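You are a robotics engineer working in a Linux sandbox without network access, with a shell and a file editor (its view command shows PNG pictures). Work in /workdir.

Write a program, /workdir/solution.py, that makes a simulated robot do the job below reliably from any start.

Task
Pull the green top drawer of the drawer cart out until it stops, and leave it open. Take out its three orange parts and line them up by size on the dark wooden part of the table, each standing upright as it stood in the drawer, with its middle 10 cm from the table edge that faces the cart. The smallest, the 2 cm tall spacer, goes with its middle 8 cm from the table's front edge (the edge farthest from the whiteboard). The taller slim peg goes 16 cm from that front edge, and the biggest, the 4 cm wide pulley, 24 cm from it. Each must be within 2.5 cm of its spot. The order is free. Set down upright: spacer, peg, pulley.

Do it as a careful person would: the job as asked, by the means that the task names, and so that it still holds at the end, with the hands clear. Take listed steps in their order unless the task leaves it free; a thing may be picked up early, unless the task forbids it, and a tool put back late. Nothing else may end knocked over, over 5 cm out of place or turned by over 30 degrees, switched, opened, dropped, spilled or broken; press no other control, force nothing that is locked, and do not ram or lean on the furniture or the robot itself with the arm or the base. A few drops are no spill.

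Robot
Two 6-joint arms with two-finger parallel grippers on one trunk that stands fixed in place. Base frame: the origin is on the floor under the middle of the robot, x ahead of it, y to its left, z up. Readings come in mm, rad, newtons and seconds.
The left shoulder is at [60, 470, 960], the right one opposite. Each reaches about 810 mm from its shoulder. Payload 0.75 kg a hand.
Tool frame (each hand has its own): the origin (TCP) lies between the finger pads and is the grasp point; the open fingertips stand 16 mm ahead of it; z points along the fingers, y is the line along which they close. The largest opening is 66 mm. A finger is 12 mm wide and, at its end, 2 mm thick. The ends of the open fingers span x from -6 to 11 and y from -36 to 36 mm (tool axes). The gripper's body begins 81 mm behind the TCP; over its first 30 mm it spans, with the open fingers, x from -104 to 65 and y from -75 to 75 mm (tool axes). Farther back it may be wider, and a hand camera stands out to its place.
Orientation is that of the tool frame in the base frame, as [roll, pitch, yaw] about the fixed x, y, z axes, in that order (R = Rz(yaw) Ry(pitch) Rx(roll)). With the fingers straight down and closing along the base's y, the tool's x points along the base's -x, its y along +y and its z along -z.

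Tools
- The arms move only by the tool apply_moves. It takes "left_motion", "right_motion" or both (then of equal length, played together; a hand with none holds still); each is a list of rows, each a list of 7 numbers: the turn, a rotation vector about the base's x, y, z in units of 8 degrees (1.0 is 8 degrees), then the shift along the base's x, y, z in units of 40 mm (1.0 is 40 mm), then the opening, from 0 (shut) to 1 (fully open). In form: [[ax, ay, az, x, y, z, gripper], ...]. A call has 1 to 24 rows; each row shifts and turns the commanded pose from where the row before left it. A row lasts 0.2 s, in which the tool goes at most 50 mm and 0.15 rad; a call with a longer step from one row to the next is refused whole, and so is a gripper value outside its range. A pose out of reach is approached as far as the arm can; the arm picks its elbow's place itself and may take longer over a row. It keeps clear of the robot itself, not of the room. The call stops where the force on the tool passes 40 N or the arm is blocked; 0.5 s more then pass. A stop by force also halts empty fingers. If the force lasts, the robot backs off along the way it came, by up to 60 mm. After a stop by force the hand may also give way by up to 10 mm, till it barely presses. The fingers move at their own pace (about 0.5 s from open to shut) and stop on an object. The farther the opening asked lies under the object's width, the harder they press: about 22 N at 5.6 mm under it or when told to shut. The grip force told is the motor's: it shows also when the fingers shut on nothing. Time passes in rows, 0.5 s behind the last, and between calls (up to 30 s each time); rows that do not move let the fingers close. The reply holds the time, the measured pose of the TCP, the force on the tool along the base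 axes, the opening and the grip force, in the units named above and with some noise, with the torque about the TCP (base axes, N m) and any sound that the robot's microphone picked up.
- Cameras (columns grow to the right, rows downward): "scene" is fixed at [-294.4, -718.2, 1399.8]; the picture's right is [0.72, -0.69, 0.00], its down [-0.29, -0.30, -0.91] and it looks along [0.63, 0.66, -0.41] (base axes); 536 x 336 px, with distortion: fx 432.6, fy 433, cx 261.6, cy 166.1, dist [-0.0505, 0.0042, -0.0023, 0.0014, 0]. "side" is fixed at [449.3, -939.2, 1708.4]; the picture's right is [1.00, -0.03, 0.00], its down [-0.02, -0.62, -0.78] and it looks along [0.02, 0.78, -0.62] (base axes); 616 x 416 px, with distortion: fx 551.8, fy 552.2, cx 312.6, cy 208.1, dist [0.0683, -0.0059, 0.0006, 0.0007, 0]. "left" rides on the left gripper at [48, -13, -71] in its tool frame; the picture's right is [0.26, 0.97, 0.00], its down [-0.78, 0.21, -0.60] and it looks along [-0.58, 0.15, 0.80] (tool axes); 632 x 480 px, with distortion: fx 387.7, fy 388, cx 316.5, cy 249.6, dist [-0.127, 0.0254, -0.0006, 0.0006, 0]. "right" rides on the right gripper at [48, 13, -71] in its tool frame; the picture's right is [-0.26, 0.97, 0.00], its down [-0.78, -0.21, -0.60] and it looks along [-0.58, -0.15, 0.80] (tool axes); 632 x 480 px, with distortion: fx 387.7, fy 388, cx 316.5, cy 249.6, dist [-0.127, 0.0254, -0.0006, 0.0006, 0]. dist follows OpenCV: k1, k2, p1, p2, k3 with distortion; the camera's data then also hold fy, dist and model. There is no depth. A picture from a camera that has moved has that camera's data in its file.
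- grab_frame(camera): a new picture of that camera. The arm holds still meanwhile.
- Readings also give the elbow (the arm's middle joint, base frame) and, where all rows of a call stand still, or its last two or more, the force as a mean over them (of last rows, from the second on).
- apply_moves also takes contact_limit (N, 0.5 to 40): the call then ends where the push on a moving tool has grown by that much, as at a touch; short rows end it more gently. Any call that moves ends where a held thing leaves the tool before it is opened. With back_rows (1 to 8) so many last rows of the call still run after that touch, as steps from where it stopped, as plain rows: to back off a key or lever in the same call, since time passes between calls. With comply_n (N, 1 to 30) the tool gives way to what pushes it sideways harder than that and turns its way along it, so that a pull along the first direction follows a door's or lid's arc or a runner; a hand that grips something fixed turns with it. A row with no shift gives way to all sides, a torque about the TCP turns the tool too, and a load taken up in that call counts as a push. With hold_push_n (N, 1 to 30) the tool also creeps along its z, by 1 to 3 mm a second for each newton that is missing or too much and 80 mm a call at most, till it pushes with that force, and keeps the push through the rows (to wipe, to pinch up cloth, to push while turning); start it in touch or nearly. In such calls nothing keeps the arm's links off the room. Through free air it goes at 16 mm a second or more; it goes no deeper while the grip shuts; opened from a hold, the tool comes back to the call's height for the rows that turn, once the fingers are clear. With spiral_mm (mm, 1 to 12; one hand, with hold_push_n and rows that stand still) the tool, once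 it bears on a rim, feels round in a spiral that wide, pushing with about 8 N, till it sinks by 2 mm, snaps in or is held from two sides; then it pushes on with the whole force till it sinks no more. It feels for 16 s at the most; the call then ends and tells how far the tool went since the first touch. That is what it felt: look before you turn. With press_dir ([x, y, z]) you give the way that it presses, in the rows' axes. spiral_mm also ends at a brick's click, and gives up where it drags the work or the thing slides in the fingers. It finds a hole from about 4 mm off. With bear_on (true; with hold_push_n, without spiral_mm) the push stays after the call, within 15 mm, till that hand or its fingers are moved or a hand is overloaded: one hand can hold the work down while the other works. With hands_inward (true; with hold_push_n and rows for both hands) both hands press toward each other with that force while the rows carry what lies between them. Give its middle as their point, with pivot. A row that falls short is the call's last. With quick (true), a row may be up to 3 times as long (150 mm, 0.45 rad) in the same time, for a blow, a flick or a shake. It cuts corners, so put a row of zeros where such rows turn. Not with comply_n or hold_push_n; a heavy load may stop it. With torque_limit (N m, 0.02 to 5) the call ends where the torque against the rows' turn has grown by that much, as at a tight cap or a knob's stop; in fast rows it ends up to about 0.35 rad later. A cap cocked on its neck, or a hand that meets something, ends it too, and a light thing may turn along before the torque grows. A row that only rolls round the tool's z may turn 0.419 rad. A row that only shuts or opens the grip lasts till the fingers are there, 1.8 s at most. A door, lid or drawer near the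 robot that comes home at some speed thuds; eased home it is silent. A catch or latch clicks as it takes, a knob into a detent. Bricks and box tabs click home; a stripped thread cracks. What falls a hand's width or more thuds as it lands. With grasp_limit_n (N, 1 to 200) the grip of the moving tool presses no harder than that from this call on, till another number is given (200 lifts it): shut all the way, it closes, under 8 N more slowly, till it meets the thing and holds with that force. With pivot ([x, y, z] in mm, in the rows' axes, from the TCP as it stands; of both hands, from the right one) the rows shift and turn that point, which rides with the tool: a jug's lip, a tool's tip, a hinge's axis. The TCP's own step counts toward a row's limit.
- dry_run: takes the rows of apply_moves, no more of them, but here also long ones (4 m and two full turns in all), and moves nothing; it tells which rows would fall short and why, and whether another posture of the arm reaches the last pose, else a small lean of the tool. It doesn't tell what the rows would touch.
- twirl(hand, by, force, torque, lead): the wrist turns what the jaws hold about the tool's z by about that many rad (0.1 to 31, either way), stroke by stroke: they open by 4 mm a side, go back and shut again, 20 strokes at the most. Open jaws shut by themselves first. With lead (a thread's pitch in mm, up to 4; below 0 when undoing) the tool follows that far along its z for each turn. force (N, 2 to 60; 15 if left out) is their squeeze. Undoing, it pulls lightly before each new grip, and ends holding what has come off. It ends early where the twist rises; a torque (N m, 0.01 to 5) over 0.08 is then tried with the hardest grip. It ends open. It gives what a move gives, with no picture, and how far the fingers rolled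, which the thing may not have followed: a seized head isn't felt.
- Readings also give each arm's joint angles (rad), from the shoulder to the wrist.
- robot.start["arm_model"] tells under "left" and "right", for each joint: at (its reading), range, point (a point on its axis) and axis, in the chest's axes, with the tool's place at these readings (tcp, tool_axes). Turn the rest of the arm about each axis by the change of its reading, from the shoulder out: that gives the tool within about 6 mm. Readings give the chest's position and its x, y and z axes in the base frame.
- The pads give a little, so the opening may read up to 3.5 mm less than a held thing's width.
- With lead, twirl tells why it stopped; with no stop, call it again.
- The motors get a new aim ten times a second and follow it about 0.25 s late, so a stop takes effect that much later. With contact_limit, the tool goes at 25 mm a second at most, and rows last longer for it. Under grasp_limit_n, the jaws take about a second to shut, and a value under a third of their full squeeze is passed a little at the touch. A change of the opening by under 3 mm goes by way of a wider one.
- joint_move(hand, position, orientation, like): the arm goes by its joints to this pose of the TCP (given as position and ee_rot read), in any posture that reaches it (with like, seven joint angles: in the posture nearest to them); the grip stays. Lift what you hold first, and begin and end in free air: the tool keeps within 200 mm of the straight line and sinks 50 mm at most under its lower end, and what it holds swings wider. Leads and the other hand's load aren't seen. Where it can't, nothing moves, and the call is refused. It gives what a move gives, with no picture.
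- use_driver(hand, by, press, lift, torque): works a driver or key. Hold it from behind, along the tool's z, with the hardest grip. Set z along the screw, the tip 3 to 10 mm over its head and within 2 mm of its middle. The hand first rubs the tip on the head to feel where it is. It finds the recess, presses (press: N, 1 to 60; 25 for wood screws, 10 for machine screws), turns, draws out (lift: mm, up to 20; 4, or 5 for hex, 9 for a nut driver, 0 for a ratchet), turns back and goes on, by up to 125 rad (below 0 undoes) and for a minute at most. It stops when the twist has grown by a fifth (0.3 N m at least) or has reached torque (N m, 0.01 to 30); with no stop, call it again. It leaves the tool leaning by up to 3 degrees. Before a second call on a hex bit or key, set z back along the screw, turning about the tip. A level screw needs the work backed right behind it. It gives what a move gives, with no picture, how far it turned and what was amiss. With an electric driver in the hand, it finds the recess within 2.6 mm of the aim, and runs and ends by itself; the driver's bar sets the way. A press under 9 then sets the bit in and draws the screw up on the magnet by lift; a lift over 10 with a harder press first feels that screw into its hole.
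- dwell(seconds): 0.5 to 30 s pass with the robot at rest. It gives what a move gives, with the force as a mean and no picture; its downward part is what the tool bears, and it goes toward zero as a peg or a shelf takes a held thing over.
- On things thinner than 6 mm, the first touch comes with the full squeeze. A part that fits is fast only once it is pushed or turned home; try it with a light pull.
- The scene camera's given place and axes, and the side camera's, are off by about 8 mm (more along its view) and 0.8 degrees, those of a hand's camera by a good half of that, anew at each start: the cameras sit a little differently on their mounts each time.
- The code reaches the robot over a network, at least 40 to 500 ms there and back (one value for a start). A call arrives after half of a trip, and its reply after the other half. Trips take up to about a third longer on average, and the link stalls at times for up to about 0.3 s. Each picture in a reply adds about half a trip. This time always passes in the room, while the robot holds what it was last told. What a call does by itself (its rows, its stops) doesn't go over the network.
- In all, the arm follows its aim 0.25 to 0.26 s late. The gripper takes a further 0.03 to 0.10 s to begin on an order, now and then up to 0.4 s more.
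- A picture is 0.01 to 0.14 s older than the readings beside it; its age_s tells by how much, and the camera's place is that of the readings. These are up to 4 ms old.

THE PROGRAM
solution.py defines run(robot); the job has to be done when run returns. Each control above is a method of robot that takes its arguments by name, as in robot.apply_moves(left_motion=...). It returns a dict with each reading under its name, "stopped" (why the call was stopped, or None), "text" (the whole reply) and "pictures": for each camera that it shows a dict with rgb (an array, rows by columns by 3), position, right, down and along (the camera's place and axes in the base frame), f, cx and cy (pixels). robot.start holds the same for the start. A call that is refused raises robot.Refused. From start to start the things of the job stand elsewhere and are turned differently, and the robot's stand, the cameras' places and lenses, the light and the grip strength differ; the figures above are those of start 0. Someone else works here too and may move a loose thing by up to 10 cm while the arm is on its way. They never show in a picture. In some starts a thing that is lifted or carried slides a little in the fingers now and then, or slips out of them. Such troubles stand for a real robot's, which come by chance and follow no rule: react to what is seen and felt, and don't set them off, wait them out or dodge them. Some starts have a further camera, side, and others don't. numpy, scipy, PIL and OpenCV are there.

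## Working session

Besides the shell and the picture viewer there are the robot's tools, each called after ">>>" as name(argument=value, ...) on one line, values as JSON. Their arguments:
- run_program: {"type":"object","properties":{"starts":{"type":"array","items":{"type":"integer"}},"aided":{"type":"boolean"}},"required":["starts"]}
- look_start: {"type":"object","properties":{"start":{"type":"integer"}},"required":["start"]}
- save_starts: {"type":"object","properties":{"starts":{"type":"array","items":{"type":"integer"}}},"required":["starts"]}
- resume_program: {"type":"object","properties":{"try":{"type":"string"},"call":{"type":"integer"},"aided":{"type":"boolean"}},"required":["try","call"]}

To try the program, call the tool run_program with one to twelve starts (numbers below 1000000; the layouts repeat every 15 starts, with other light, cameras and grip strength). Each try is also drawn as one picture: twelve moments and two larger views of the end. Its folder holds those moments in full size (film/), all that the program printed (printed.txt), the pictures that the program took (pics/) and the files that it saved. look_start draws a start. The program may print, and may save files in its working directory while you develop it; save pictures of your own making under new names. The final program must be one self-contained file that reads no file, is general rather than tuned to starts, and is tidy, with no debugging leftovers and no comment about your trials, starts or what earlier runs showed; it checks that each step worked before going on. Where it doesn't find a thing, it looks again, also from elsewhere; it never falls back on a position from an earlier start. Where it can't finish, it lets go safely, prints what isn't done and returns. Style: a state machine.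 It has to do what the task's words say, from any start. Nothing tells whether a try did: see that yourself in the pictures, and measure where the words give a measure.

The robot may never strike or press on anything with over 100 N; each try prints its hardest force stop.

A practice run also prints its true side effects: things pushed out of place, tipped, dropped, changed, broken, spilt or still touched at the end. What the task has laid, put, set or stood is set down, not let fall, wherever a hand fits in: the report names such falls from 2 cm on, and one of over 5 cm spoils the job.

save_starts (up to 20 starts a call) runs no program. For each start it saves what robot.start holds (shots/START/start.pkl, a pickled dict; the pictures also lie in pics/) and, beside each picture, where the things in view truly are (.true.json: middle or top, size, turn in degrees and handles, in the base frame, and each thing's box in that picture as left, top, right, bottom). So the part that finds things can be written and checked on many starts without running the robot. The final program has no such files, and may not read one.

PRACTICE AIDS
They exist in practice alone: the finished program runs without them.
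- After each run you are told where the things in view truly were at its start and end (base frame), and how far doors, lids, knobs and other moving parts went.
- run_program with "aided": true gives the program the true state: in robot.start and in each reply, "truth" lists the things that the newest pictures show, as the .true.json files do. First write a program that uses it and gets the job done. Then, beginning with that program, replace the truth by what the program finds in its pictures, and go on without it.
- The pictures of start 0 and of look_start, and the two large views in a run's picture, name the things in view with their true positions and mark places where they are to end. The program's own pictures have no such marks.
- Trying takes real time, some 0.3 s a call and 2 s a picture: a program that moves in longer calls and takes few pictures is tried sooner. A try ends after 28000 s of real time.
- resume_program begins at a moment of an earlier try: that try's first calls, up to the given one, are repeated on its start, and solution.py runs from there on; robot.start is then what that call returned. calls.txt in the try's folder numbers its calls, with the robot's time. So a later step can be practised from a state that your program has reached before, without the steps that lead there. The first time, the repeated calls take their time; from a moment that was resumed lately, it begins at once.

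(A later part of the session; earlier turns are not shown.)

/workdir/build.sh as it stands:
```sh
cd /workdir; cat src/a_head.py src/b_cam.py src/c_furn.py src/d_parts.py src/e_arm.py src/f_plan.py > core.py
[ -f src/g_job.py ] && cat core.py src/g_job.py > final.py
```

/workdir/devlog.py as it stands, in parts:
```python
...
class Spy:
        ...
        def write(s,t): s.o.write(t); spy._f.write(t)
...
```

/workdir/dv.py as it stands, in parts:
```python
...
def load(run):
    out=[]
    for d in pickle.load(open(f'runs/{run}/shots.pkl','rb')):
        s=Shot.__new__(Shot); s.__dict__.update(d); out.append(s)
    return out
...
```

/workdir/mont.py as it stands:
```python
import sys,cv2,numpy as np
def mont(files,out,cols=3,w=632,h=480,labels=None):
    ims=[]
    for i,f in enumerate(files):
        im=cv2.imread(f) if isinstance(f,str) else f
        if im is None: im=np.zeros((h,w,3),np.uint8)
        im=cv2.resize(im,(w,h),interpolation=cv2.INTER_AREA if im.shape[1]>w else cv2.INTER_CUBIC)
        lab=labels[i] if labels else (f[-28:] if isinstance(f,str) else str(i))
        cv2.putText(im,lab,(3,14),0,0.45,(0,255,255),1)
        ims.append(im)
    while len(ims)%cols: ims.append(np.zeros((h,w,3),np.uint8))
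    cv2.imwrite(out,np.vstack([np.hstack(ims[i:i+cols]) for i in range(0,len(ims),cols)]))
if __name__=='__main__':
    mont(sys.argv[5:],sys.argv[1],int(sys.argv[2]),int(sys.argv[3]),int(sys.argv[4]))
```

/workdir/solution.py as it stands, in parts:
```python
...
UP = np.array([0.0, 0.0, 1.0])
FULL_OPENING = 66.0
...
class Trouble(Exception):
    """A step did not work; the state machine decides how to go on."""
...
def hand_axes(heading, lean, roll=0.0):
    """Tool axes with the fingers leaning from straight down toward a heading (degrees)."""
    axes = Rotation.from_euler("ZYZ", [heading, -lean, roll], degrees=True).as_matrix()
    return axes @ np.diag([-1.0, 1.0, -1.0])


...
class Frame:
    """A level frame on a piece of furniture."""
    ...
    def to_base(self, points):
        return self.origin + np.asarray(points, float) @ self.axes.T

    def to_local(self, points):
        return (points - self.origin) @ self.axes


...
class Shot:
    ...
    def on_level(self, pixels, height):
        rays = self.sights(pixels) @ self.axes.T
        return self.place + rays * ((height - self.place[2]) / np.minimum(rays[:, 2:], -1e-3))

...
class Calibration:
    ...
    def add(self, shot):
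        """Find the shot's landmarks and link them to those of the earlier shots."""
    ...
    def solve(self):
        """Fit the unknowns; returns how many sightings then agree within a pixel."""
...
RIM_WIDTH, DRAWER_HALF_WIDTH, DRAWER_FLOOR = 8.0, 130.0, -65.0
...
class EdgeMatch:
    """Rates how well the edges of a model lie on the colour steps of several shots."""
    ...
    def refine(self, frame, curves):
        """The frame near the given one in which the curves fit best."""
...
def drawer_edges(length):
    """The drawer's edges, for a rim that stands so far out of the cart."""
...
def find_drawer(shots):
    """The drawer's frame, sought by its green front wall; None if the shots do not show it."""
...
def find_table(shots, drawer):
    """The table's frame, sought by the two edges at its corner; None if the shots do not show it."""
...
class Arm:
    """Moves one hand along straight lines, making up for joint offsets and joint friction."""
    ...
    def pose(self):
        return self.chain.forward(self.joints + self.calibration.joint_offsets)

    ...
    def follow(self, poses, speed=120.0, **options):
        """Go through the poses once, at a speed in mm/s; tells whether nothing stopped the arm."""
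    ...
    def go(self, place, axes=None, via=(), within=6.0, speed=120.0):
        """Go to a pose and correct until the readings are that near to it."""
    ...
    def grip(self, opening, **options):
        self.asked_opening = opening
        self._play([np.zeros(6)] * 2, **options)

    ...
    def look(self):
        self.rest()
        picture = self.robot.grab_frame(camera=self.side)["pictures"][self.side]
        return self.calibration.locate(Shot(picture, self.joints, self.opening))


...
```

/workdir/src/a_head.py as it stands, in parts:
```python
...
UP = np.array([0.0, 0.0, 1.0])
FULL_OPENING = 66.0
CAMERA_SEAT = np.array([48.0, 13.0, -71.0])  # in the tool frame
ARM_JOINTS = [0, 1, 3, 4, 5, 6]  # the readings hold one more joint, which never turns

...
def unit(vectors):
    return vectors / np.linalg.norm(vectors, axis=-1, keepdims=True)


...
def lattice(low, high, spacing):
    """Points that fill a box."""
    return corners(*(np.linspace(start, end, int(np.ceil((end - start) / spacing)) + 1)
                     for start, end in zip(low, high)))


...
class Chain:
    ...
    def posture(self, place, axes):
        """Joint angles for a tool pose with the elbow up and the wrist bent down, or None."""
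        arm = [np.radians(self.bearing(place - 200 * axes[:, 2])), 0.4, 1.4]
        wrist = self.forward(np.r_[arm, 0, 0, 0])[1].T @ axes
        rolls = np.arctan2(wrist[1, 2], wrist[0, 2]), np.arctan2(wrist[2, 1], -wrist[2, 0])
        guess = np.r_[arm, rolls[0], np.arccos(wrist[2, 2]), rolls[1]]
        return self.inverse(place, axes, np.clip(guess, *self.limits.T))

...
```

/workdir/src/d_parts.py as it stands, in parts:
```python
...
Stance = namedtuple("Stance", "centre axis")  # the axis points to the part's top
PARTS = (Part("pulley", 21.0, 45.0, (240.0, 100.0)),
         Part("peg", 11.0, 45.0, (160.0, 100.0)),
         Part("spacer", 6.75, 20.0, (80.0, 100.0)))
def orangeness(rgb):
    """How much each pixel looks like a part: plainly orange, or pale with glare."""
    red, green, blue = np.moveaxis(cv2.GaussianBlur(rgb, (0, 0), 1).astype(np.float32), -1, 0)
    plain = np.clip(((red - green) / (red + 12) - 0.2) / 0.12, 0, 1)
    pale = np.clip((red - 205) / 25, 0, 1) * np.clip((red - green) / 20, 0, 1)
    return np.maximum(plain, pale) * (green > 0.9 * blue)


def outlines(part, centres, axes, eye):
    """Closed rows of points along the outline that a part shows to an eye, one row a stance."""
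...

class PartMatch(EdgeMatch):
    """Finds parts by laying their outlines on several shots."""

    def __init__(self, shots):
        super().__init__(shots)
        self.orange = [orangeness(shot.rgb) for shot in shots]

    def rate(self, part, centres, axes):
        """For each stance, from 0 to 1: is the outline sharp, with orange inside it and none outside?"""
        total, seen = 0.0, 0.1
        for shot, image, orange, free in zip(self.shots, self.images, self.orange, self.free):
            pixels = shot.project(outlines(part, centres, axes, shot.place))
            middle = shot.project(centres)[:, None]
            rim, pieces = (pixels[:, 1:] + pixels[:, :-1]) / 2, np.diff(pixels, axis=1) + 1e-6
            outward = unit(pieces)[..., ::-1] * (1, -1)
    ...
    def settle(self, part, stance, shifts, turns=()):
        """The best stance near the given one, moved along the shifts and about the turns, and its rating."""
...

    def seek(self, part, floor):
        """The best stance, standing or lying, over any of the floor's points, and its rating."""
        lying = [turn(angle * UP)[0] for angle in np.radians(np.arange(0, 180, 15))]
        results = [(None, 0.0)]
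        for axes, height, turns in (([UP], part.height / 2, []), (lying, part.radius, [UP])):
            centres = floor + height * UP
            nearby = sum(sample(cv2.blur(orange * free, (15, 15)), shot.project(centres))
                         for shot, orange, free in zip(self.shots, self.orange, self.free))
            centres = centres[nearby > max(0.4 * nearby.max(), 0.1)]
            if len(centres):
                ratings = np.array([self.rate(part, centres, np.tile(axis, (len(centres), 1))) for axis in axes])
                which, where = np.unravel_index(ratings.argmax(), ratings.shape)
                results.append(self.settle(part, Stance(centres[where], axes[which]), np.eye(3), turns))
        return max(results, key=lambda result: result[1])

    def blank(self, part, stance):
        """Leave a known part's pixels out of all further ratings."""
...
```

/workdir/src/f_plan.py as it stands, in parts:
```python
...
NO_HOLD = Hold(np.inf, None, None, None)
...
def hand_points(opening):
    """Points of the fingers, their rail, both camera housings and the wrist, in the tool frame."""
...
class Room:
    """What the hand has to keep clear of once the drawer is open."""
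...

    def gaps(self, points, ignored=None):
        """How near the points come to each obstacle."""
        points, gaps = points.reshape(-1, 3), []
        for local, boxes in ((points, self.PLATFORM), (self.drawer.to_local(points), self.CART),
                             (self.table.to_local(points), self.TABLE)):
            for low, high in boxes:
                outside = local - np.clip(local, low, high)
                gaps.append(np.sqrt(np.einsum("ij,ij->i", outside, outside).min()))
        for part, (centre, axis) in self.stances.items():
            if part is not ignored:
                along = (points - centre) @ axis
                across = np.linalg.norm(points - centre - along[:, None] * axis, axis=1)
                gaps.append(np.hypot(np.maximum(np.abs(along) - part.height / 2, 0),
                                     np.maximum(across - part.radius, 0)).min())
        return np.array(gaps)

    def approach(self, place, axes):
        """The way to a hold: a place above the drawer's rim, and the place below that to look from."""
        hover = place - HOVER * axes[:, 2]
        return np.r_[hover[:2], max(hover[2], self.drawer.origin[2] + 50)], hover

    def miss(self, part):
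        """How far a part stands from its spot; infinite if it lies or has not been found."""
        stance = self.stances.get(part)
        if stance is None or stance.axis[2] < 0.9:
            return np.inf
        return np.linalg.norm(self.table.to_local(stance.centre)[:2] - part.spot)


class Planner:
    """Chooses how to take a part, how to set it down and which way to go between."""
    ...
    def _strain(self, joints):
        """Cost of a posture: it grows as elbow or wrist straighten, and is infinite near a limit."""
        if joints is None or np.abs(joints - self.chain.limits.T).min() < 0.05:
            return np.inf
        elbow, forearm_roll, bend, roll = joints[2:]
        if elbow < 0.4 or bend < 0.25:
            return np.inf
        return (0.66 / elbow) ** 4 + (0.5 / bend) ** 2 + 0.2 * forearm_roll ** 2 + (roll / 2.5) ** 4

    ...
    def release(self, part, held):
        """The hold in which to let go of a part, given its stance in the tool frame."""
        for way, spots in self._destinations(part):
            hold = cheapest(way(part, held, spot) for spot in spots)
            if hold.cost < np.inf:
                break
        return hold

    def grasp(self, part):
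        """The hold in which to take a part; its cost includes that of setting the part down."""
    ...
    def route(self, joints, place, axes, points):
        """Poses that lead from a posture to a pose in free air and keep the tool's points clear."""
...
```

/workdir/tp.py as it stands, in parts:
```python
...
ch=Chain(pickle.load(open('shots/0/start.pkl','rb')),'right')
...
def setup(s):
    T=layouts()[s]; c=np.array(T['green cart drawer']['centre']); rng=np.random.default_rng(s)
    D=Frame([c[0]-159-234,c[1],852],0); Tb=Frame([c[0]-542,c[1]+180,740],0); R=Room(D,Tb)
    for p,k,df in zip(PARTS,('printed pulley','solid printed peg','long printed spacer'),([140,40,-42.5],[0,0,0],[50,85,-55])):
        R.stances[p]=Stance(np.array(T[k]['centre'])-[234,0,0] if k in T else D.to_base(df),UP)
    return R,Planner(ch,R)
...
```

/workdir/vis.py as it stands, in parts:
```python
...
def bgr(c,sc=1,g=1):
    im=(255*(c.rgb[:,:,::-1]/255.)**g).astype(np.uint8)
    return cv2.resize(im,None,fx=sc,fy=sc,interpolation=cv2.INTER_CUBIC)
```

```bash
cd /workdir && python3 - <<'E'
p='src/d_parts.py'; s=open(p).read()
s=s.replace('''class PartMatch(EdgeMatch):
    """Finds parts by laying their outlines on several shots."""

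    def __init__(self, shots):
        super().__init__(shots)
        self.orange = [orangeness(shot.rgb) for shot in shots]
''','''class Ground:
    """A level rectangle of a piece of furniture on which parts rest, with walls up to the frame's level."""

    def __init__(self, frame, low, high, level):
        self.frame, self.low, self.high = frame, np.array(low), np.array(high)
        self.floor = frame.to_base(lattice((*low, level), (*high, level), 3))

    def covers(self, points):
        flat = self.frame.to_local(points)[..., :2]
        return ((flat > self.low) & (flat < self.high)).all(-1)

    def window(self, shot):
        """Mask of the shot's pixels that look on this ground."""
        rows, columns = shot.rgb.shape[:2]
        grid = np.stack(np.meshgrid(np.arange(1.5, columns, 4), np.arange(1.5, rows, 4)), -1)
        inside = self.covers(shot.on_level(grid, min(self.frame.origin[2], shot.place[2] - 1)))
        return cv2.resize(inside.reshape(grid.shape[:2]).astype(np.float32), (columns, rows))


class PartMatch(EdgeMatch):
    """Finds parts by laying their outlines on several shots."""

    def __init__(self, shots, ground=None):
        super().__init__(shots)
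        self.ground, self.orange = ground, [orangeness(shot.rgb) for shot in shots]
        if ground:
            self.free = [free * ground.window(shot) for shot, free in zip(shots, self.free)]
''')
s=s.replace("def seek(self, part, floor):","def seek(self, part):").replace("over any of the floor's points","anywhere on the ground").replace("centres = floor + height","centres = self.ground.floor + height")
open(p,'w').write(s)
p='src/f_plan.py'; s=open(p).read()
s=s.replace('''    def gaps(self, points''','''    def drawer_ground(self):
        return Ground(self.drawer, (0, -DRAWER_HALF_WIDTH), (300, DRAWER_HALF_WIDTH), DRAWER_FLOOR)

    def table_ground(self):
        return Ground(self.table, (0, 0), (345, 420), 0)

    def ground_at(self, place):
        return self.drawer_ground() if self.drawer_ground().covers(place) else self.table_ground()

    def gaps(self, points''')
s=s.replace("(0.5 / bend) ** 2 + 0.2","(0.5 / bend) ** 2 + (bend / 1.6) ** 8 + 0.2")
open(p,'w').write(s)
E
cat > src/g_job.py <<'E'
# ---------------------------------------------------------------------------- the job

State = enum.Enum("State", "PARK CALIBRATE GRIP_HANDLE PULL SEARCH_DRAWER SEARCH_TABLE CHOOSE "
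                           "TAKE CARRY SET_DOWN RECOVER FINISH END")

# Views: the hand's place, its lean and its heading (degrees).
ROOM_VIEWS = [(400, -260, 1020, 0, 0), (450, -380, 980, 15, 25), (480, -250, 960, 25, 0),
              (490, -200, 990, 0, -30), (420, -100, 1000, 15, -40), (330, -20, 1000, 5, -30),
              (300, 80, 980, 20, -10), (330, 60, 960, 15, -85), (240, -50, 1000, 0, 20),
              (230, -200, 1050, 0, 40), (330, -250, 1020, -5, 85), (400, -150, 960, 5, 130),
              (450, -200, 980, 20, 100), (430, -120, 950, 30, 50), (350, -330, 1100, 20, 30)]
DRAWER_VIEWS = [(85, 45, 165, 0, -70), (55, 0, 190, -10, 15), (135, -60, 165, 0, 105)]  # drawer's frame
TABLE_VIEWS = [(160, -45, 215, 12, 110), (45, 20, 200, 5, 55), (-20, 95, 180, 15, 5)]  # table's frame
LEFT_REST, RIGHT_REST = np.array([330.0, 400.0, 1080.0]), np.array([330.0, -240.0, 1060.0])
SURE = 0.7  # the rating from which a part counts as seen
ON_SPOT = 12.0  # how far from its spot a part may stand, as measured
MOST_TROUBLES = 14


class Job:
    """The state machine: each state has a method of its name, which returns the next state."""

    def __init__(self, robot):
        self.robot, self.arm = robot, Arm(robot, "right")
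        self.room = self.planner = None
        self.drawer_stop = None  # the drawer's frame when it was pulled to its stop
        self.part = self.hold = self.held = None  # the part at hand, the next hold, its stance in the hand
        self.visits = Counter()

    def run(self):
        state = State.PARK
        while state is not State.END:
            self.visits[state] += 1
            try:
                state = getattr(self, state.name.lower())()
            except (Trouble, self.robot.Refused) as trouble:
                print(f"{state.name}: {trouble}")
                state = State.RECOVER if self.visits[State.RECOVER] < MOST_TROUBLES else State.FINISH

    def _view_axes(self, place, lean, heading):
        bearing = self.arm.chain.bearing(place)
        return hand_axes(bearing, lean, heading - bearing)

    def _travel(self, place, axes):
        points = hand_points(self.arm.asked_opening)
        if self.held:
            rim = outlines(self.part, self.held.centre[None], self.held.axis[None], -1000 * self.held.axis)
            points = np.r_[hand_points(2 * self.part.radius), rim[0]]
        joints = self.arm.joints + self.arm.calibration.joint_offsets
        self.arm.go(place, axes, via=self.planner.route(joints, place, axes, points), within=12)

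    def _look_from(self, frame, views):
        self.arm.grip(FULL_OPENING)
        shots = []
        for *place, lean, heading in views:
            place = frame.to_base(place)
            self._travel(place, self._view_axes(place, lean, heading))
            shots.append(self.arm.look())
        return shots

    def _note_parts(self, shots, ground):
        match, stances = PartMatch(shots, ground), self.room.stances
        for part in PARTS:
            stance, rating = match.seek(part)
            if rating >= SURE:
                stances[part] = stance
                match.blank(part, stance)
            elif part in stances and ground.covers(stances[part].centre):
                del stances[part]

    def _look_at(self, stance):
        match = PartMatch([self.arm.look()], self.room.ground_at(stance.centre))
        stance, rating = match.settle(self.part, stance, np.eye(3)[:2], [] if stance.axis[2] > 0.7 else [UP])
        if rating < SURE:
            raise Trouble(f"the {self.part.name} is not where it should be")
        return stance

    def park(self):
        Arm(self.robot, "left").go(LEFT_REST, within=30)
        return State.CALIBRATE

    def calibrate(self):
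        calibration = self.arm.calibration
        for *place, lean, heading in ROOM_VIEWS:
            place = np.array(place, float)
            self.arm.go(place, self._view_axes(place, lean, heading), within=15)
            calibration.add(self.arm.look())
        if calibration.solve() < 300:
            raise Trouble("the pictures share too few landmarks")
        drawer = find_drawer(calibration.shots)
        table = drawer and find_table(calibration.shots, drawer)
        if not table:
            raise Trouble("the drawer or the table's corner is not in the pictures")
        self.room = Room(drawer, table)
        self.planner = Planner(self.arm.chain, self.room)
        return State.GRIP_HANDLE

    def grip_handle(self):
        arm, room = self.arm, self.room

        def pinch(back):
            return room.drawer.origin + axes @ (0, 17.5, -2 - back)

        for lean in (28, 32, 36, 40):
            axes = hand_axes(np.degrees(room.drawer.yaw), lean, 90)
            joints = arm.chain.posture(pinch(0), axes)
            if joints is not None and joints[2] > 0.7:
                break
        arm.go(pinch(70), axes, within=4)
        room.drawer = EdgeMatch(arm.calibration.shots[:5] + [arm.look()] * 3).refine(room.drawer, drawer_edges(0))
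        arm.grip(46)
        arm.go(pinch(35), axes, within=2, speed=50)
        arm.go(pinch(0), axes, within=1.5, speed=30)
        arm.grip(0)
        if not 19 < arm.opening < 33:
            raise Trouble("the fingers have not caught the handle")
        return State.PULL

    def pull(self):
        arm, drawer = self.arm, self.room.drawer
        start, axes = arm.pose()
        outward, travel, stalls = -drawer.axes[:, 0], 0.0, 0
        arm.follow([(start + 12 * outward, axes)], 30)
        while stalls < 2:
            before = travel
            arm.follow([(start + (travel + 50) * outward, axes)], 25, contact_limit=8 + 4 * stalls)
            travel = (arm.pose()[0] - start) @ outward
            stalls = stalls + 1 if travel < before + 2 else 0
            self.room.drawer = Frame(drawer.origin + travel * outward, drawer.yaw)
            if arm.opening < 15 or travel > 330:
                raise Trouble("the handle has left the fingers")
        arm.grip(46)
        arm.go(arm.pose()[0] - 70 * axes[:, 2], axes)
        self.drawer_stop = self.room.drawer
        return State.SEARCH_DRAWER

    def search_drawer(self):
        room = self.room
        shots = self._look_from(room.drawer, DRAWER_VIEWS)
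        room.drawer = EdgeMatch(shots).refine(room.drawer, drawer_edges(250))
        self._note_parts(shots, room.drawer_ground())
        return State.CHOOSE if len(room.stances) == len(PARTS) else State.SEARCH_TABLE

    def search_table(self):
        self._note_parts(self._look_from(self.room.table, TABLE_VIEWS), self.room.table_ground())
        return State.CHOOSE

    def choose(self):
        waiting = [part for part in PARTS if self.room.miss(part) > ON_SPOT]
        if not waiting:
            return State.FINISH
        self.hold = NO_HOLD
        for part in waiting:
            if part in self.room.stances and self.hold.cost > 12:
                hold = self.planner.grasp(part)
                if hold.cost < self.hold.cost:
                    self.part, self.hold = part, hold
        if self.hold is NO_HOLD:
            raise Trouble("no part that is left can be found and taken")
        return State.TAKE

    def take(self):
        arm, room, part = self.arm, self.room, self.part
        _, place, axes, opening = self.hold
        top, hover = room.approach(place, axes)
        self._travel(top, axes)
        arm.grip(opening)
        arm.go(hover, axes, within=2.5, speed=70)
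        stance = self._look_at(room.stances[part])
        place = place + stance.centre - room.stances[part].centre
        arm.go(place - 20 * axes[:, 2], axes, within=2, speed=40)
        arm.go(place, axes, within=1.5, speed=30)
        arm.grip(0)
        del room.stances[part]
        if not opening - 25 < arm.opening < opening - 9:
            raise Trouble(f"the fingers have not caught the {part.name}")
        tcp, tool = arm.pose()
        self.held = Stance((stance.centre - tcp) @ tool * (1, 0, 1), stance.axis @ tool)
        arm.go(np.r_[place[:2], top[2]], axes, within=12, speed=70)
        return State.CARRY

    def carry(self):
        self.hold = self.planner.release(self.part, self.held)
        top, hover = self.room.approach(self.hold.place, self.hold.axes)
        self._travel(top, self.hold.axes)
        self.arm.go(hover, self.hold.axes, speed=80)
        self.arm.look()
        return State.SET_DOWN

    def set_down(self):
        arm = self.arm
        _, place, axes, opening = self.hold
        top, hover = self.room.approach(place, axes)
        arm.go(place + 20 * UP, axes, within=3, speed=50)
        arm.follow([(place + 10 * UP, axes)], 20)
        arm.follow([(place - 10 * UP, axes)], 8, contact_limit=4)
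        tcp, tool = arm.pose()
        stance = Stance(tcp + tool @ self.held.centre, UP)
        arm.grip(opening)
        self.held = None
        arm.go(hover, axes, speed=50)
        self.room.stances[self.part] = self._look_at(stance)
        arm.go(top, axes, within=12)
        done = all(self.room.miss(part) <= ON_SPOT for part in PARTS)
        return State.SEARCH_TABLE if done else State.SEARCH_DRAWER

    def recover(self):
        self.held = None
        self.arm.grip(min(self.arm.opening + 12, FULL_OPENING))
        tcp, tool = self.arm.pose()
        self.arm.go(self.room.approach(tcp, tool)[0], within=15, speed=60)
        return State.SEARCH_DRAWER

    def finish(self):
        self._travel(RIGHT_REST, hand_axes(0, 0))
        for part in PARTS:
            print(part.name, self.room.miss(part))
        return State.END


def run(robot):
    Job(robot).run()
E
cat > devjob.py <<'E'

MOST_TROUBLES=min(MOST_TROUBLES,DEVT)
def LOG(*a):
    JOB.robot._f.write('# '+' '.join(str(x) for x in a)+'\n')
def _wrap(cls,name,post):
    f=getattr(cls,name)
    def g(self,*a,**k):
        r=f(self,*a,**k); post(self,r,*a); return r
    setattr(cls,name,g)
def _desc(h):
    if h.cost==np.inf: return 'NONE'
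    y=h.axes[:,1]; return f"c{h.cost:.1f} h{np.degrees(np.arctan2(-y[0],y[1])):.0f} l{np.degrees(np.arcsin(-h.axes[2,0])):.0f} o{h.opening:.0f} {h.place}"
def _setjob(self,r,*a):
    global JOB; JOB=self
_wrap(Job,'__init__',_setjob)
for _s in State:
    if hasattr(Job,_s.name.lower()): _wrap(Job,_s.name.lower(),lambda s,r:LOG('->',r.name,'tcp',s.arm.pose()[0],*(['D',s.room.drawer.origin,round(np.degrees(s.room.drawer.yaw),2),'T',s.room.table.origin,round(np.degrees(s.room.table.yaw),2)] if s.room and r.name in('CHOOSE','GRIP_HANDLE','PULL') else [])))
_wrap(Planner,'grasp',lambda s,r,p:LOG('grasp',p.name,_desc(r)))
_wrap(Planner,'release',lambda s,r,p,h:LOG('release',p.name,h.centre,np.round(h.axis,2).tolist(),_desc(r)))
_wrap(PartMatch,'settle',lambda s,r,p,*a:LOG('settle',p.name,r[0].centre,np.round(r[0].axis,2).tolist(),round(float(r[1]),2)) if r[1]>.45 or len(s.shots)==1 else 0)
_wrap(Arm,'grip',lambda s,r,*a:LOG('grip',a,'tcp',s.pose()[0]))
def _tag(s,r):
    j=JOB; r.truth['ctx']=dict(who=[x.name for x in traceback.extract_stack() if x.name.upper() in State.__members__][-1],D=j.room and (j.room.drawer.origin,j.room.drawer.yaw),T=j.room and (j.room.table.origin,j.room.table.yaw),part=j.part and j.part.name,held=j.held and tuple(j.held),stances=j.room and {p.name:tuple(v) for p,v in j.room.stances.items()})
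_wrap(Arm,'look',_tag)
E
cat >> build.sh <<'E'
(cat final.py devlog.py; echo "DEVT=${1:-3}"; cat devjob.py) > solution.py
E
sh build.sh 2; python3 -c "import solution"
cat > t10.py <<'E'
from tp import *
import final
for s in (0,1,4,8):
    R,P=setup(s)
    for fr,V in ((R.drawer,final.DRAWER_VIEWS),(R.table,final.TABLE_VIEWS)):
        o=[]
        for *p,l,h in V:
            p=fr.to_base(p); b=ch.bearing(p); q=ch.posture(p,hand_axes(b,l,h-b)); o.append(None if q is None else np.degrees(q[2:]).astype(int))
        print(s,*o)
E
python3 t10.py
```

```text
0 None None None
0 [ 62   0  72 -70] [67  0 76 -1] [72  0 61 58]
1 [ 45   0  99 100] [ 46   0 111  12] [ 43   0  99 -87]
1 [ 76   0  66 -66] [77  0 72  3] [78  0 58 63]
4 [ 19   0 110 105] [ 26   0 119  17] [ 30   0 105 -82]
4 [ 63   0  72 -62] [61  0 78  6] [61  0 65 65]
8 [56  0 94 95] [ 56   0 107   7] [ 50   0  96 -92]
8 [ 86   0  63 -70] [89  0 67  0] [92  0 53 61]
```

```bash
cd /workdir && python3 - <<'E'
p='src/g_job.py'; s=open(p).read()
s=s.replace("[(85, 45, 165, 0, -70), (55, 0, 190, -10, 15), (135, -60, 165, 0, 105)]","[(75, 50, 140, 8, -65), (50, 0, 165, -3, 15), (130, -65, 140, 5, 105)]")
s=s.replace('''    def _view_axes(self, place, lean, heading):
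        bearing = self.arm.chain.bearing(place)
        return hand_axes(bearing, lean, heading - bearing)
''','''    def _view_pose(self, place, lean, heading):
        """The hand's pose for a view, drawn toward the shoulder where the arm is too short for it."""
        bearing = self.arm.chain.bearing(place)
        axes = hand_axes(bearing, lean, heading - bearing)
        reach = place - WRIST_LENGTH * axes[:, 2] - self.arm.chain.shoulder
        return place - unit(reach) * max(np.linalg.norm(reach) - 575, 0), axes
''')
s=s.replace('''            place = frame.to_base(place)
            self._travel(place, self._view_axes(place, lean, heading))
''','''            self._travel(*self._view_pose(frame.to_base(place), lean, heading))
''')
s=s.replace('''            place = np.array(place, float)
            self.arm.go(place, self._view_axes(place, lean, heading), within=15)
''','''            self.arm.go(*self._view_pose(np.array(place), lean, heading), within=15)
''')
open(p,'w').write(s)
p='src/a_head.py'; s=open(p).read()
s=s.replace("FULL_OPENING = 66.0\n","FULL_OPENING = 66.0\nWRIST_LENGTH = 200.0\n").replace("place - 200 * axes","place - WRIST_LENGTH * axes")
open(p,'w').write(s)
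p='src/f_plan.py'; s=open(p).read()
s=s.replace("place - 200 * axes","place - WRIST_LENGTH * axes")
open(p,'w').write(s)
E
sh build.sh 2; python3 -c "import solution"
```

```text
(no output)
```

>>> run_program(starts=[8,0], aided=true)

```text
start 8: the program ran to its end; ended at 343 s after 196 calls; force stops 0; side effects: none; picture: runs/008_start8/film.png
truly, at the start (base frame, mm): green cart drawer middle [815.0, -300.0, 800.0], slid to 26.0 (shut 0.0, open 260.0); long printed spacer middle [700.0, -217.0, 797.0], turned -99.0 degrees; work table top [763.0, 490.0, 740.0], turned -90.0 degrees; solid printed peg middle [694.0, -286.0, 809.0], turned 18.0 degrees; printed pulley middle [763.0, -229.0, 809.0], turned -8.0 degrees; voltage converter board middle [657.0, 76.0, 748.0], turned 118.0 degrees; bus adapter board middle [662.0, 130.0, 746.0], turned -29.0 degrees; bus adapter board middle [661.0, 180.0, 746.0], turned 164.0 degrees; signal wire middle [594.0, 284.0, 741.0]; heat shrink pack middle [717.0, -340.0, 872.0], turned -90.0 degrees; signal wire middle [596.0, 286.0, 741.0]
truly, at the end (base frame, mm): green cart drawer middle [581.0, -300.0, 800.0], slid to 260.0 (shut 0.0, open 260.0); long printed spacer middle [356.0, -16.0, 750.0], turned -139.0 degrees; work table top [763.0, 490.0, 740.0], turned -90.0 degrees; solid printed peg middle [439.0, -25.0, 762.0], turned -162.0 degrees; printed pulley middle [517.0, -21.0, 762.0], turned -47.0 degrees; printed mount block middle [550.0, 470.0, 748.0], turned -87.0 degrees; printed mount block middle [550.0, 535.0, 748.0], turned -95.0 degrees; heat shrink pack middle [717.0, -340.0, 872.0], turned -90.0 degrees
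truly, parts that move: green cart drawer slides from 0 (shut) to 260 (open) mm: 26 at the start, 26 to 260 on the way, 260 at the end; upper maroon cart drawer slides from 0 (shut) to 260 (open) mm: 112 at the start, 112 to 112 on the way, 112 at the end; lower maroon cart drawer slides from 0 (shut) to 260 (open) mm: 60 at the start, 60 to 60 on the way, 60 at the end; block three brass insert slides from 0 (shut) to 4 (open) mm: 0 at the start, 0 to 0 on the way, 0 at the end; orange cart drawer slides from 0 (shut) to 260 (open) mm: 0 at the start, 0 to 0 on the way, 0 at the end
SET_DOWN: the pulley is not where it should be
pulley 1.3890759663470467
peg 6.012356296010987
spacer 4.705971608101077

start 0: the program ran to its end; ended at 378 s after 206 calls; force stops 0; side effects: none; picture: runs/008_start0/film.png
truly, at the start (base frame, mm): green cart drawer middle [865.0, -250.0, 800.0], slid to 26.0 (shut 0.0, open 260.0); long printed spacer middle [742.0, -197.0, 797.0], turned 56.0 degrees; work table top [813.0, 540.0, 740.0], turned -90.0 degrees; solid printed peg middle [761.0, -239.0, 809.0], turned -69.0 degrees; printed pulley middle [820.0, -192.0, 809.0], turned -92.0 degrees
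truly, at the end (base frame, mm): green cart drawer middle [631.0, -250.0, 800.0], slid to 260.0 (shut 0.0, open 260.0); long printed spacer middle [408.0, 33.0, 750.0], turned -76.0 degrees; work table top [813.0, 540.0, 740.0], turned -90.0 degrees; solid printed peg middle [484.0, 26.0, 762.0], turned -165.0 degrees; printed pulley middle [569.0, 32.0, 762.0], turned -159.0 degrees
truly, parts that move: green cart drawer slides from 0 (shut) to 260 (open) mm: 26 at the start, 26 to 260 on the way, 260 at the end; upper maroon cart drawer slides from 0 (shut) to 260 (open) mm: 112 at the start, 112 to 112 on the way, 112 at the end; block three brass insert slides from 0 (shut) to 4 (open) mm: 0 at the start, 0 to 0 on the way, 0 at the end; lower maroon cart drawer slides from 0 (shut) to 260 (open) mm: 60 at the start, 60 to 60 on the way, 60 at the end; orange cart drawer slides from 0 (shut) to 260 (open) mm: 0 at the start, 0 to 0 on the way, 0 at the end
SET_DOWN: the pulley is not where it should be
SET_DOWN: the peg is not where it should be
SET_DOWN: the spacer is not where it should be
pulley 4.495278352670768
peg 4.123105625617668
spacer inf
```

```bash
cd /workdir; grep -v "rest<\|_travel<\|grab_frame" runs/008_start0/spy.txt | sed -n '/-> SEARCH_DRAWER/,$p' | sed 's/<[a-z_<]*//; s/ q\[[^]]*\]//' | cut -c1-190 | head -120 | grep -v "^[0-9]* [0-9.]* grip" | head -100
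cat > vs.py <<'E'
from dv import *
import sys
run,who=sys.argv[1].split(','),sys.argv[2].split(','); cols=int(sys.argv[3]); w=int(sys.argv[4])
ims=[];L=[]
for r in run:
  for i,s in enumerate(load(r)):
    if s.truth['ctx']['who'] in who or str(i) in who: ims.append(bgr(s,1,.9)); L.append(f"{r} {i} {s.truth['ctx']['who']}")
mont(ims,'v/a.png',cols,w,w*480//632,L)
E
python3 vs.py 008_start0 take,carry,set_down,search_table 4 474
```

```text
# -> SEARCH_DRAWER tcp [ 429.8 -254.9  908.9]
# grip (66.0,) tcp [ 429.  -255.2  909.5]
# settle pulley [ 590.2 -198.5  814.4] [0.0, 0.0, 1.0] 1.12
# settle pulley [ 594.2 -197.1  814.3] [0.33, -0.94, 0.0] 0.61
# settle peg [ 530.9 -245.1  811.6] [0.0, 0.0, 1.0] 1.06
# settle peg [ 527.6 -237.5  811.7] [0.31, -0.95, 0.0] 0.61
# settle spacer [ 512.8 -202.9  801.5] [0.0, 0.0, 1.0] 1.18
# settle spacer [ 513.2 -205.5  803.4] [0.26, -0.96, 0.0] 0.86
# -> CHOOSE tcp [ 585.9 -328.4  992.6] D [ 475.8 -256.6  856.1] -0.41 T [331.4 -74.1 743. ] -0.56
# grasp pulley c8.1 h105 l43 o62 [ 590.3 -198.7  818.3]
# -> TAKE tcp [ 585.9 -328.4  992.6]
# grip (62.0,) tcp [ 598.4 -231.6  905.4]
84 159.5 go 4r [ -2.2  -0.7 -54.2]  p[595.7, -227.9, 855.7] F[-5.2, -0.3, 4.8] o61.6/0.0 
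85 160.4 go 1r [3.8 2.5 3.5]  p[599.2, -226.4, 855.8] F[-28.0, -4.6, 2.2] o61.6/0.0 
# settle pulley [ 590.6 -200.5  814.4] [0.0, 0.0, 1.0] 0.8
88 163.8 go 4r [ -7.2  16.8 -25.8]  p[594.0, -210.9, 833.4] F[3.2, 0.3, 4.9] o61.6/0.1 
89 165.4 go 4r [ -1.4  15.5 -11. ]  p[589.6, -196.6, 818.8] F[-24.1, -7.5, 4.3] o61.6/0.0 
# grip (0,) tcp [ 590.7 -199.8  818. ]
91 169.4 go 7r [  1.5  -1.9 106.1]  p[590.4, -195.5, 895.8] F[1.0, 1.3, -9.0] o39.9/21.1 
# -> CARRY tcp [ 591.4 -200.4  894.9]
# release pulley [3.  0.  2.2] [-0.68, -0.0, -0.73] c2.1 h36 l43 o58 [572.9  24.  769.2]
93 176.3 go 6r [  -0.9   -1.8 -100.9]  p[539.7, 4.8, 814.0] F[1.8, 2.9, 4.3] o39.9/22.1 
94 177.3 go 1r [ 4.4  1.5 -9.2]  p[542.0, 4.0, 800.1] F[-15.0, -15.5, 4.2] o39.9/21.9 
# -> SET_DOWN tcp [545.4   3.7 804.7]
97 180.5 go 4r [ 26.7  20.8 -16.1]  p[569.1, 24.0, 783.1] F[-19.8, -20.5, 5.0] o39.9/22.1 
98 181.9 set_down 3r [ 0.7  2.1 -8.3]  p[570.5, 26.3, 775.0] F[-7.6, -7.3, 5.6] o39.9/22.1 
99 183.2 set_down 14r [ -0.7  -1.9 -20.9] {'contact_limit': 4} p[570.0, 26.2, 774.2] F[-7.7, -7.1, -0.3] o39.9/22.0 ['stopped in row 3 (right hand): the force on the tool changed by as much 
# grip (58.0,) tcp [573.5  24.5 780.2]
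101 186.4 go 5r [-27.4 -19.8  34.3]  p[543.3, 1.8, 792.2] F[18.0, 18.8, -8.7] o57.9/0.1 
102 187.4 go 1r [-1.   2.8  8.6]  p[543.5, 4.8, 800.4] F[17.0, 18.7, -9.7] o57.9/0.1 
# settle pulley [576.3  25.9 775.7] [0.0, 0.0, 1.0] 0.57
SET_DOWN: the pulley is not where it should be
# grip (66.0,) tcp [545.4   4.4 806. ]
106 193.1 go 9r [-29.3 -21.1  98.7]  p[518.4, -12.1, 905.3] F[15.5, 16.2, -5.7] o65.8/0.0 
# -> SEARCH_DRAWER tcp [521.4 -13.7 910.3]
# grip (66.0,) tcp [521.  -13.9 910.4]
# settle peg [ 530.7 -245.   811.1] [0.0, 0.0, 1.0] 1.06
# settle peg [ 527.3 -237.   811.4] [0.31, -0.95, 0.0] 0.64
# settle spacer [ 512.2 -202.6  801.2] [0.0, 0.0, 1.0] 1.18
# settle spacer [ 511.2 -201.   797.9] [0.3, -0.95, 0.0] 0.83
# -> SEARCH_TABLE tcp [ 583.7 -327.4  985.2]
# grip (66.0,) tcp [ 584.4 -327.6  985.3]
# settle pulley [575.8  25.6 767.1] [0.0, 0.0, 1.0] 1.01
# settle pulley [577.4  25.1 767. ] [-0.95, -0.33, 0.0] 0.66
# -> CHOOSE tcp [313.1  19.4 922.4] D [ 475.6 -255.8  856.6] -0.66 T [331.4 -74.1 743. ] -0.56
# grasp peg c5.5 h120 l30 o42 [ 530.4 -244.4  814.9]
# -> TAKE tcp [313.1  19.4 922.4]
# grip (42.0,) tcp [ 541.7 -263.7  908.1]
131 245.7 go 4r [ -1.   -3.  -53.4]  p[540.2, -259.8, 856.5] F[4.5, 1.2, 4.6] o41.9/0.2 
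# settle peg [ 530.3 -243.8  811.1] [0.0, 0.0, 1.0] 0.88
135 250.2 go 4r [ -6.6  14.8 -23.3]  p[534.6, -248.3, 835.5] F[3.8, 0.1, 5.5] o41.9/0.0 
136 251.3 go 1r [ 1.5  2.1 -0.7]  p[533.0, -246.3, 831.0] F[-20.3, -7.3, 2.9] o41.9/0.1 
137 252.9 go 4r [ -6.6   8.6 -19.4]  p[528.9, -236.6, 815.4] F[3.2, 0.9, 4.6] o41.9/0.2 
# grip (0,) tcp [ 529.7 -242.   815.3]
139 257.0 go 7r [  5.6  -1.  110.6]  p[530.5, -235.8, 898.9] F[0.9, 1.0, -7.5] o20.6/22.2 
# -> CARRY tcp [ 531.7 -241.7  899.1]
# release peg [3.7 0.  2.8] [-0.5, 0.0, -0.87] c1.2 h24 l30 o38 [494.1  25.1 769.8]
141 264.1 go 7r [  -3.7   -2.8 -101.1]  p[464.5, 14.3, 808.8] F[1.8, 3.8, 5.7] o20.6/22.0 
# -> SET_DOWN tcp [469.5  12.9 813.9]
144 267.3 go 4r [ 25.4  14.3 -20.8]  p[486.3, 27.1, 782.0] F[-13.5, -16.6, 4.3] o20.6/22.2 
145 268.3 go 1r [3.8 0.2 3.5]  p[491.0, 27.6, 785.1] F[-16.1, -20.5, 4.9] o20.6/21.8 
146 269.7 set_down 3r [ -4.9  -3.  -16.2]  p[490.6, 24.8, 774.9] F[2.7, 3.6, 5.5] o20.6/21.7 
147 270.9 set_down 14r [  0.6   4.2 -16.4] {'contact_limit': 4} p[490.8, 24.4, 772.3] F[10.3, 13.1, -1.3] o20.6/22.1 ['stopped in row 2 (right hand): the force on the tool changed by as much
# grip (38.0,) tcp [494.1  22.4 775.3]
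149 274.1 go 5r [-22.2  -6.3  45.9]  p[468.4, 15.9, 803.6] F[15.2, 20.4, -7.8] o38.5/0.2 
# settle peg [487.8  19.6 773.7] [0.0, 0.0, 1.0] 0.5
SET_DOWN: the peg is not where it should be
# grip (50.5,) tcp [472.6  13.9 809. ]
153 279.9 go 9r [-24.4 -10.6  96.7]  p[446.7, 8.3, 898.3] F[3.5, 4.3, -8.0] o50.5/0.1 
# -> SEARCH_DRAWER tcp [451.7   5.9 904. ]
# grip (66.0,) tcp [451.4   6.2 906. ]
# settle spacer [ 512.4 -202.7  801.3] [0.0, 0.0, 1.0] 1.15
# settle spacer [ 513.8 -205.7  804. ] [0.39, -0.92, 0.0] 0.87
# -> SEARCH_TABLE tcp [ 584.5 -326.7  985.3]
# grip (66.0,) tcp [ 585.  -326.9  985.7]
# settle pulley [576.2  26.  766.7] [0.0, 0.0, 1.0] 1.01
# settle pulley [572.4  24.5 771.8] [-0.93, -0.36, 0.0] 0.68
# settle peg [491.4  20.4 765.5] [0.0, 0.0, 1.0] 0.91
# settle peg [502.8  30.7 751. ] [-0.75, -0.66, 0.0] 0.59
# -> CHOOSE tcp [312.7  18.9 921.8] D [ 476.1 -255.6  857.3] -0.69 T [331.4 -74.1 743. ] -0.56
# grasp spacer c7.9 h180 l12 o34 [ 510.5 -202.7  811.8]
# -> TAKE tcp [312.7  18.9 921.8]
# grip (33.5,) tcp [ 518.9 -199.5  903. ]
180 336.1 go 4r [  2.9  -2.4 -28.8]  p[515.3, -197.4, 855.8] F[28.1, 15.5, -2.3] o34.0/0.0 
181 337.1 go 1r [ 2.   0.6 -3.2]  p[515.7, -197.3, 855.8] F[4.6, 3.6, -3.8] o34.0/0.0 
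182 338.2 go 1r [ 0.2 -0.3 -6. ]  p[518.6, -197.0, 859.4] F[-6.8, -3.6, -0.9] o34.0/0.0 
# settle spacer [ 512.8 -203.1  801.3] [0.0, 0.0, 1.0] 1.08
185 341.8 go 4r [ -9.6  -1.4 -34.2]  p[511.2, -199.8, 828.5] F[11.8, 5.8, 2.0] o34.0/0.0 
186 342.8 go 1r [1.6 4.2 3.4]  p[511.0, -196.6, 832.2] F[-17.9, -10.5, -1.2] o34.0/0.1 
187 343.7 go 1r [-1.1 -2.7 -7. ]  p[511.3, -196.5, 828.4] F[8.7, 4.9, 2.7] o34.0/0.0 
188 345.3 go 4r [ -5.2  -0.2 -19.3]  p[508.0, -197.8, 814.8] F[3.7, 0.6, 5.6] o34.0/0.1 
189 346.2 go 1r [-0.5 -0.3 -5.7]  p[507.9, -197.8, 809.4] F[4.0, 0.2, 5.9] o34.0/0.1 
# grip (0,) tcp [ 510.9 -203.8  810.5]
191 349.8 go 7r [  4.4   4.  116.4]  p[508.9, -195.1, 896.7] F[1.9, 0.8, -8.2] o12.8/21.7 
# -> CARRY tcp [ 512.4 -201.   899.6]
# release spacer [ 3.8 -0.   8.6] [-0.21, 0.0, -0.98] c2.1 h48 l12 o30 [413.6  26.5 762.3]
194 359.7 go 7r [  -4.3   -3.1 -105.3]  p[398.8, 19.3, 808.4] F[2.1, 3.3, 5.0] o12.8/22.1 
# -> SET_DOWN tcp [403.8  16.6 810.8]
197 363.0 go 4r [ 11.5  11.  -25.2]  p[406.5, 29.3, 778.5] F[-15.1, -20.7, 3.6] o12.8/21.4 
198 364.3 set_down 3r [  1.6   0.9 -10. ]  p[409.5, 30.9, 770.6] F[-5.8, -6.4, 5.2] o12.8/21.9 
```

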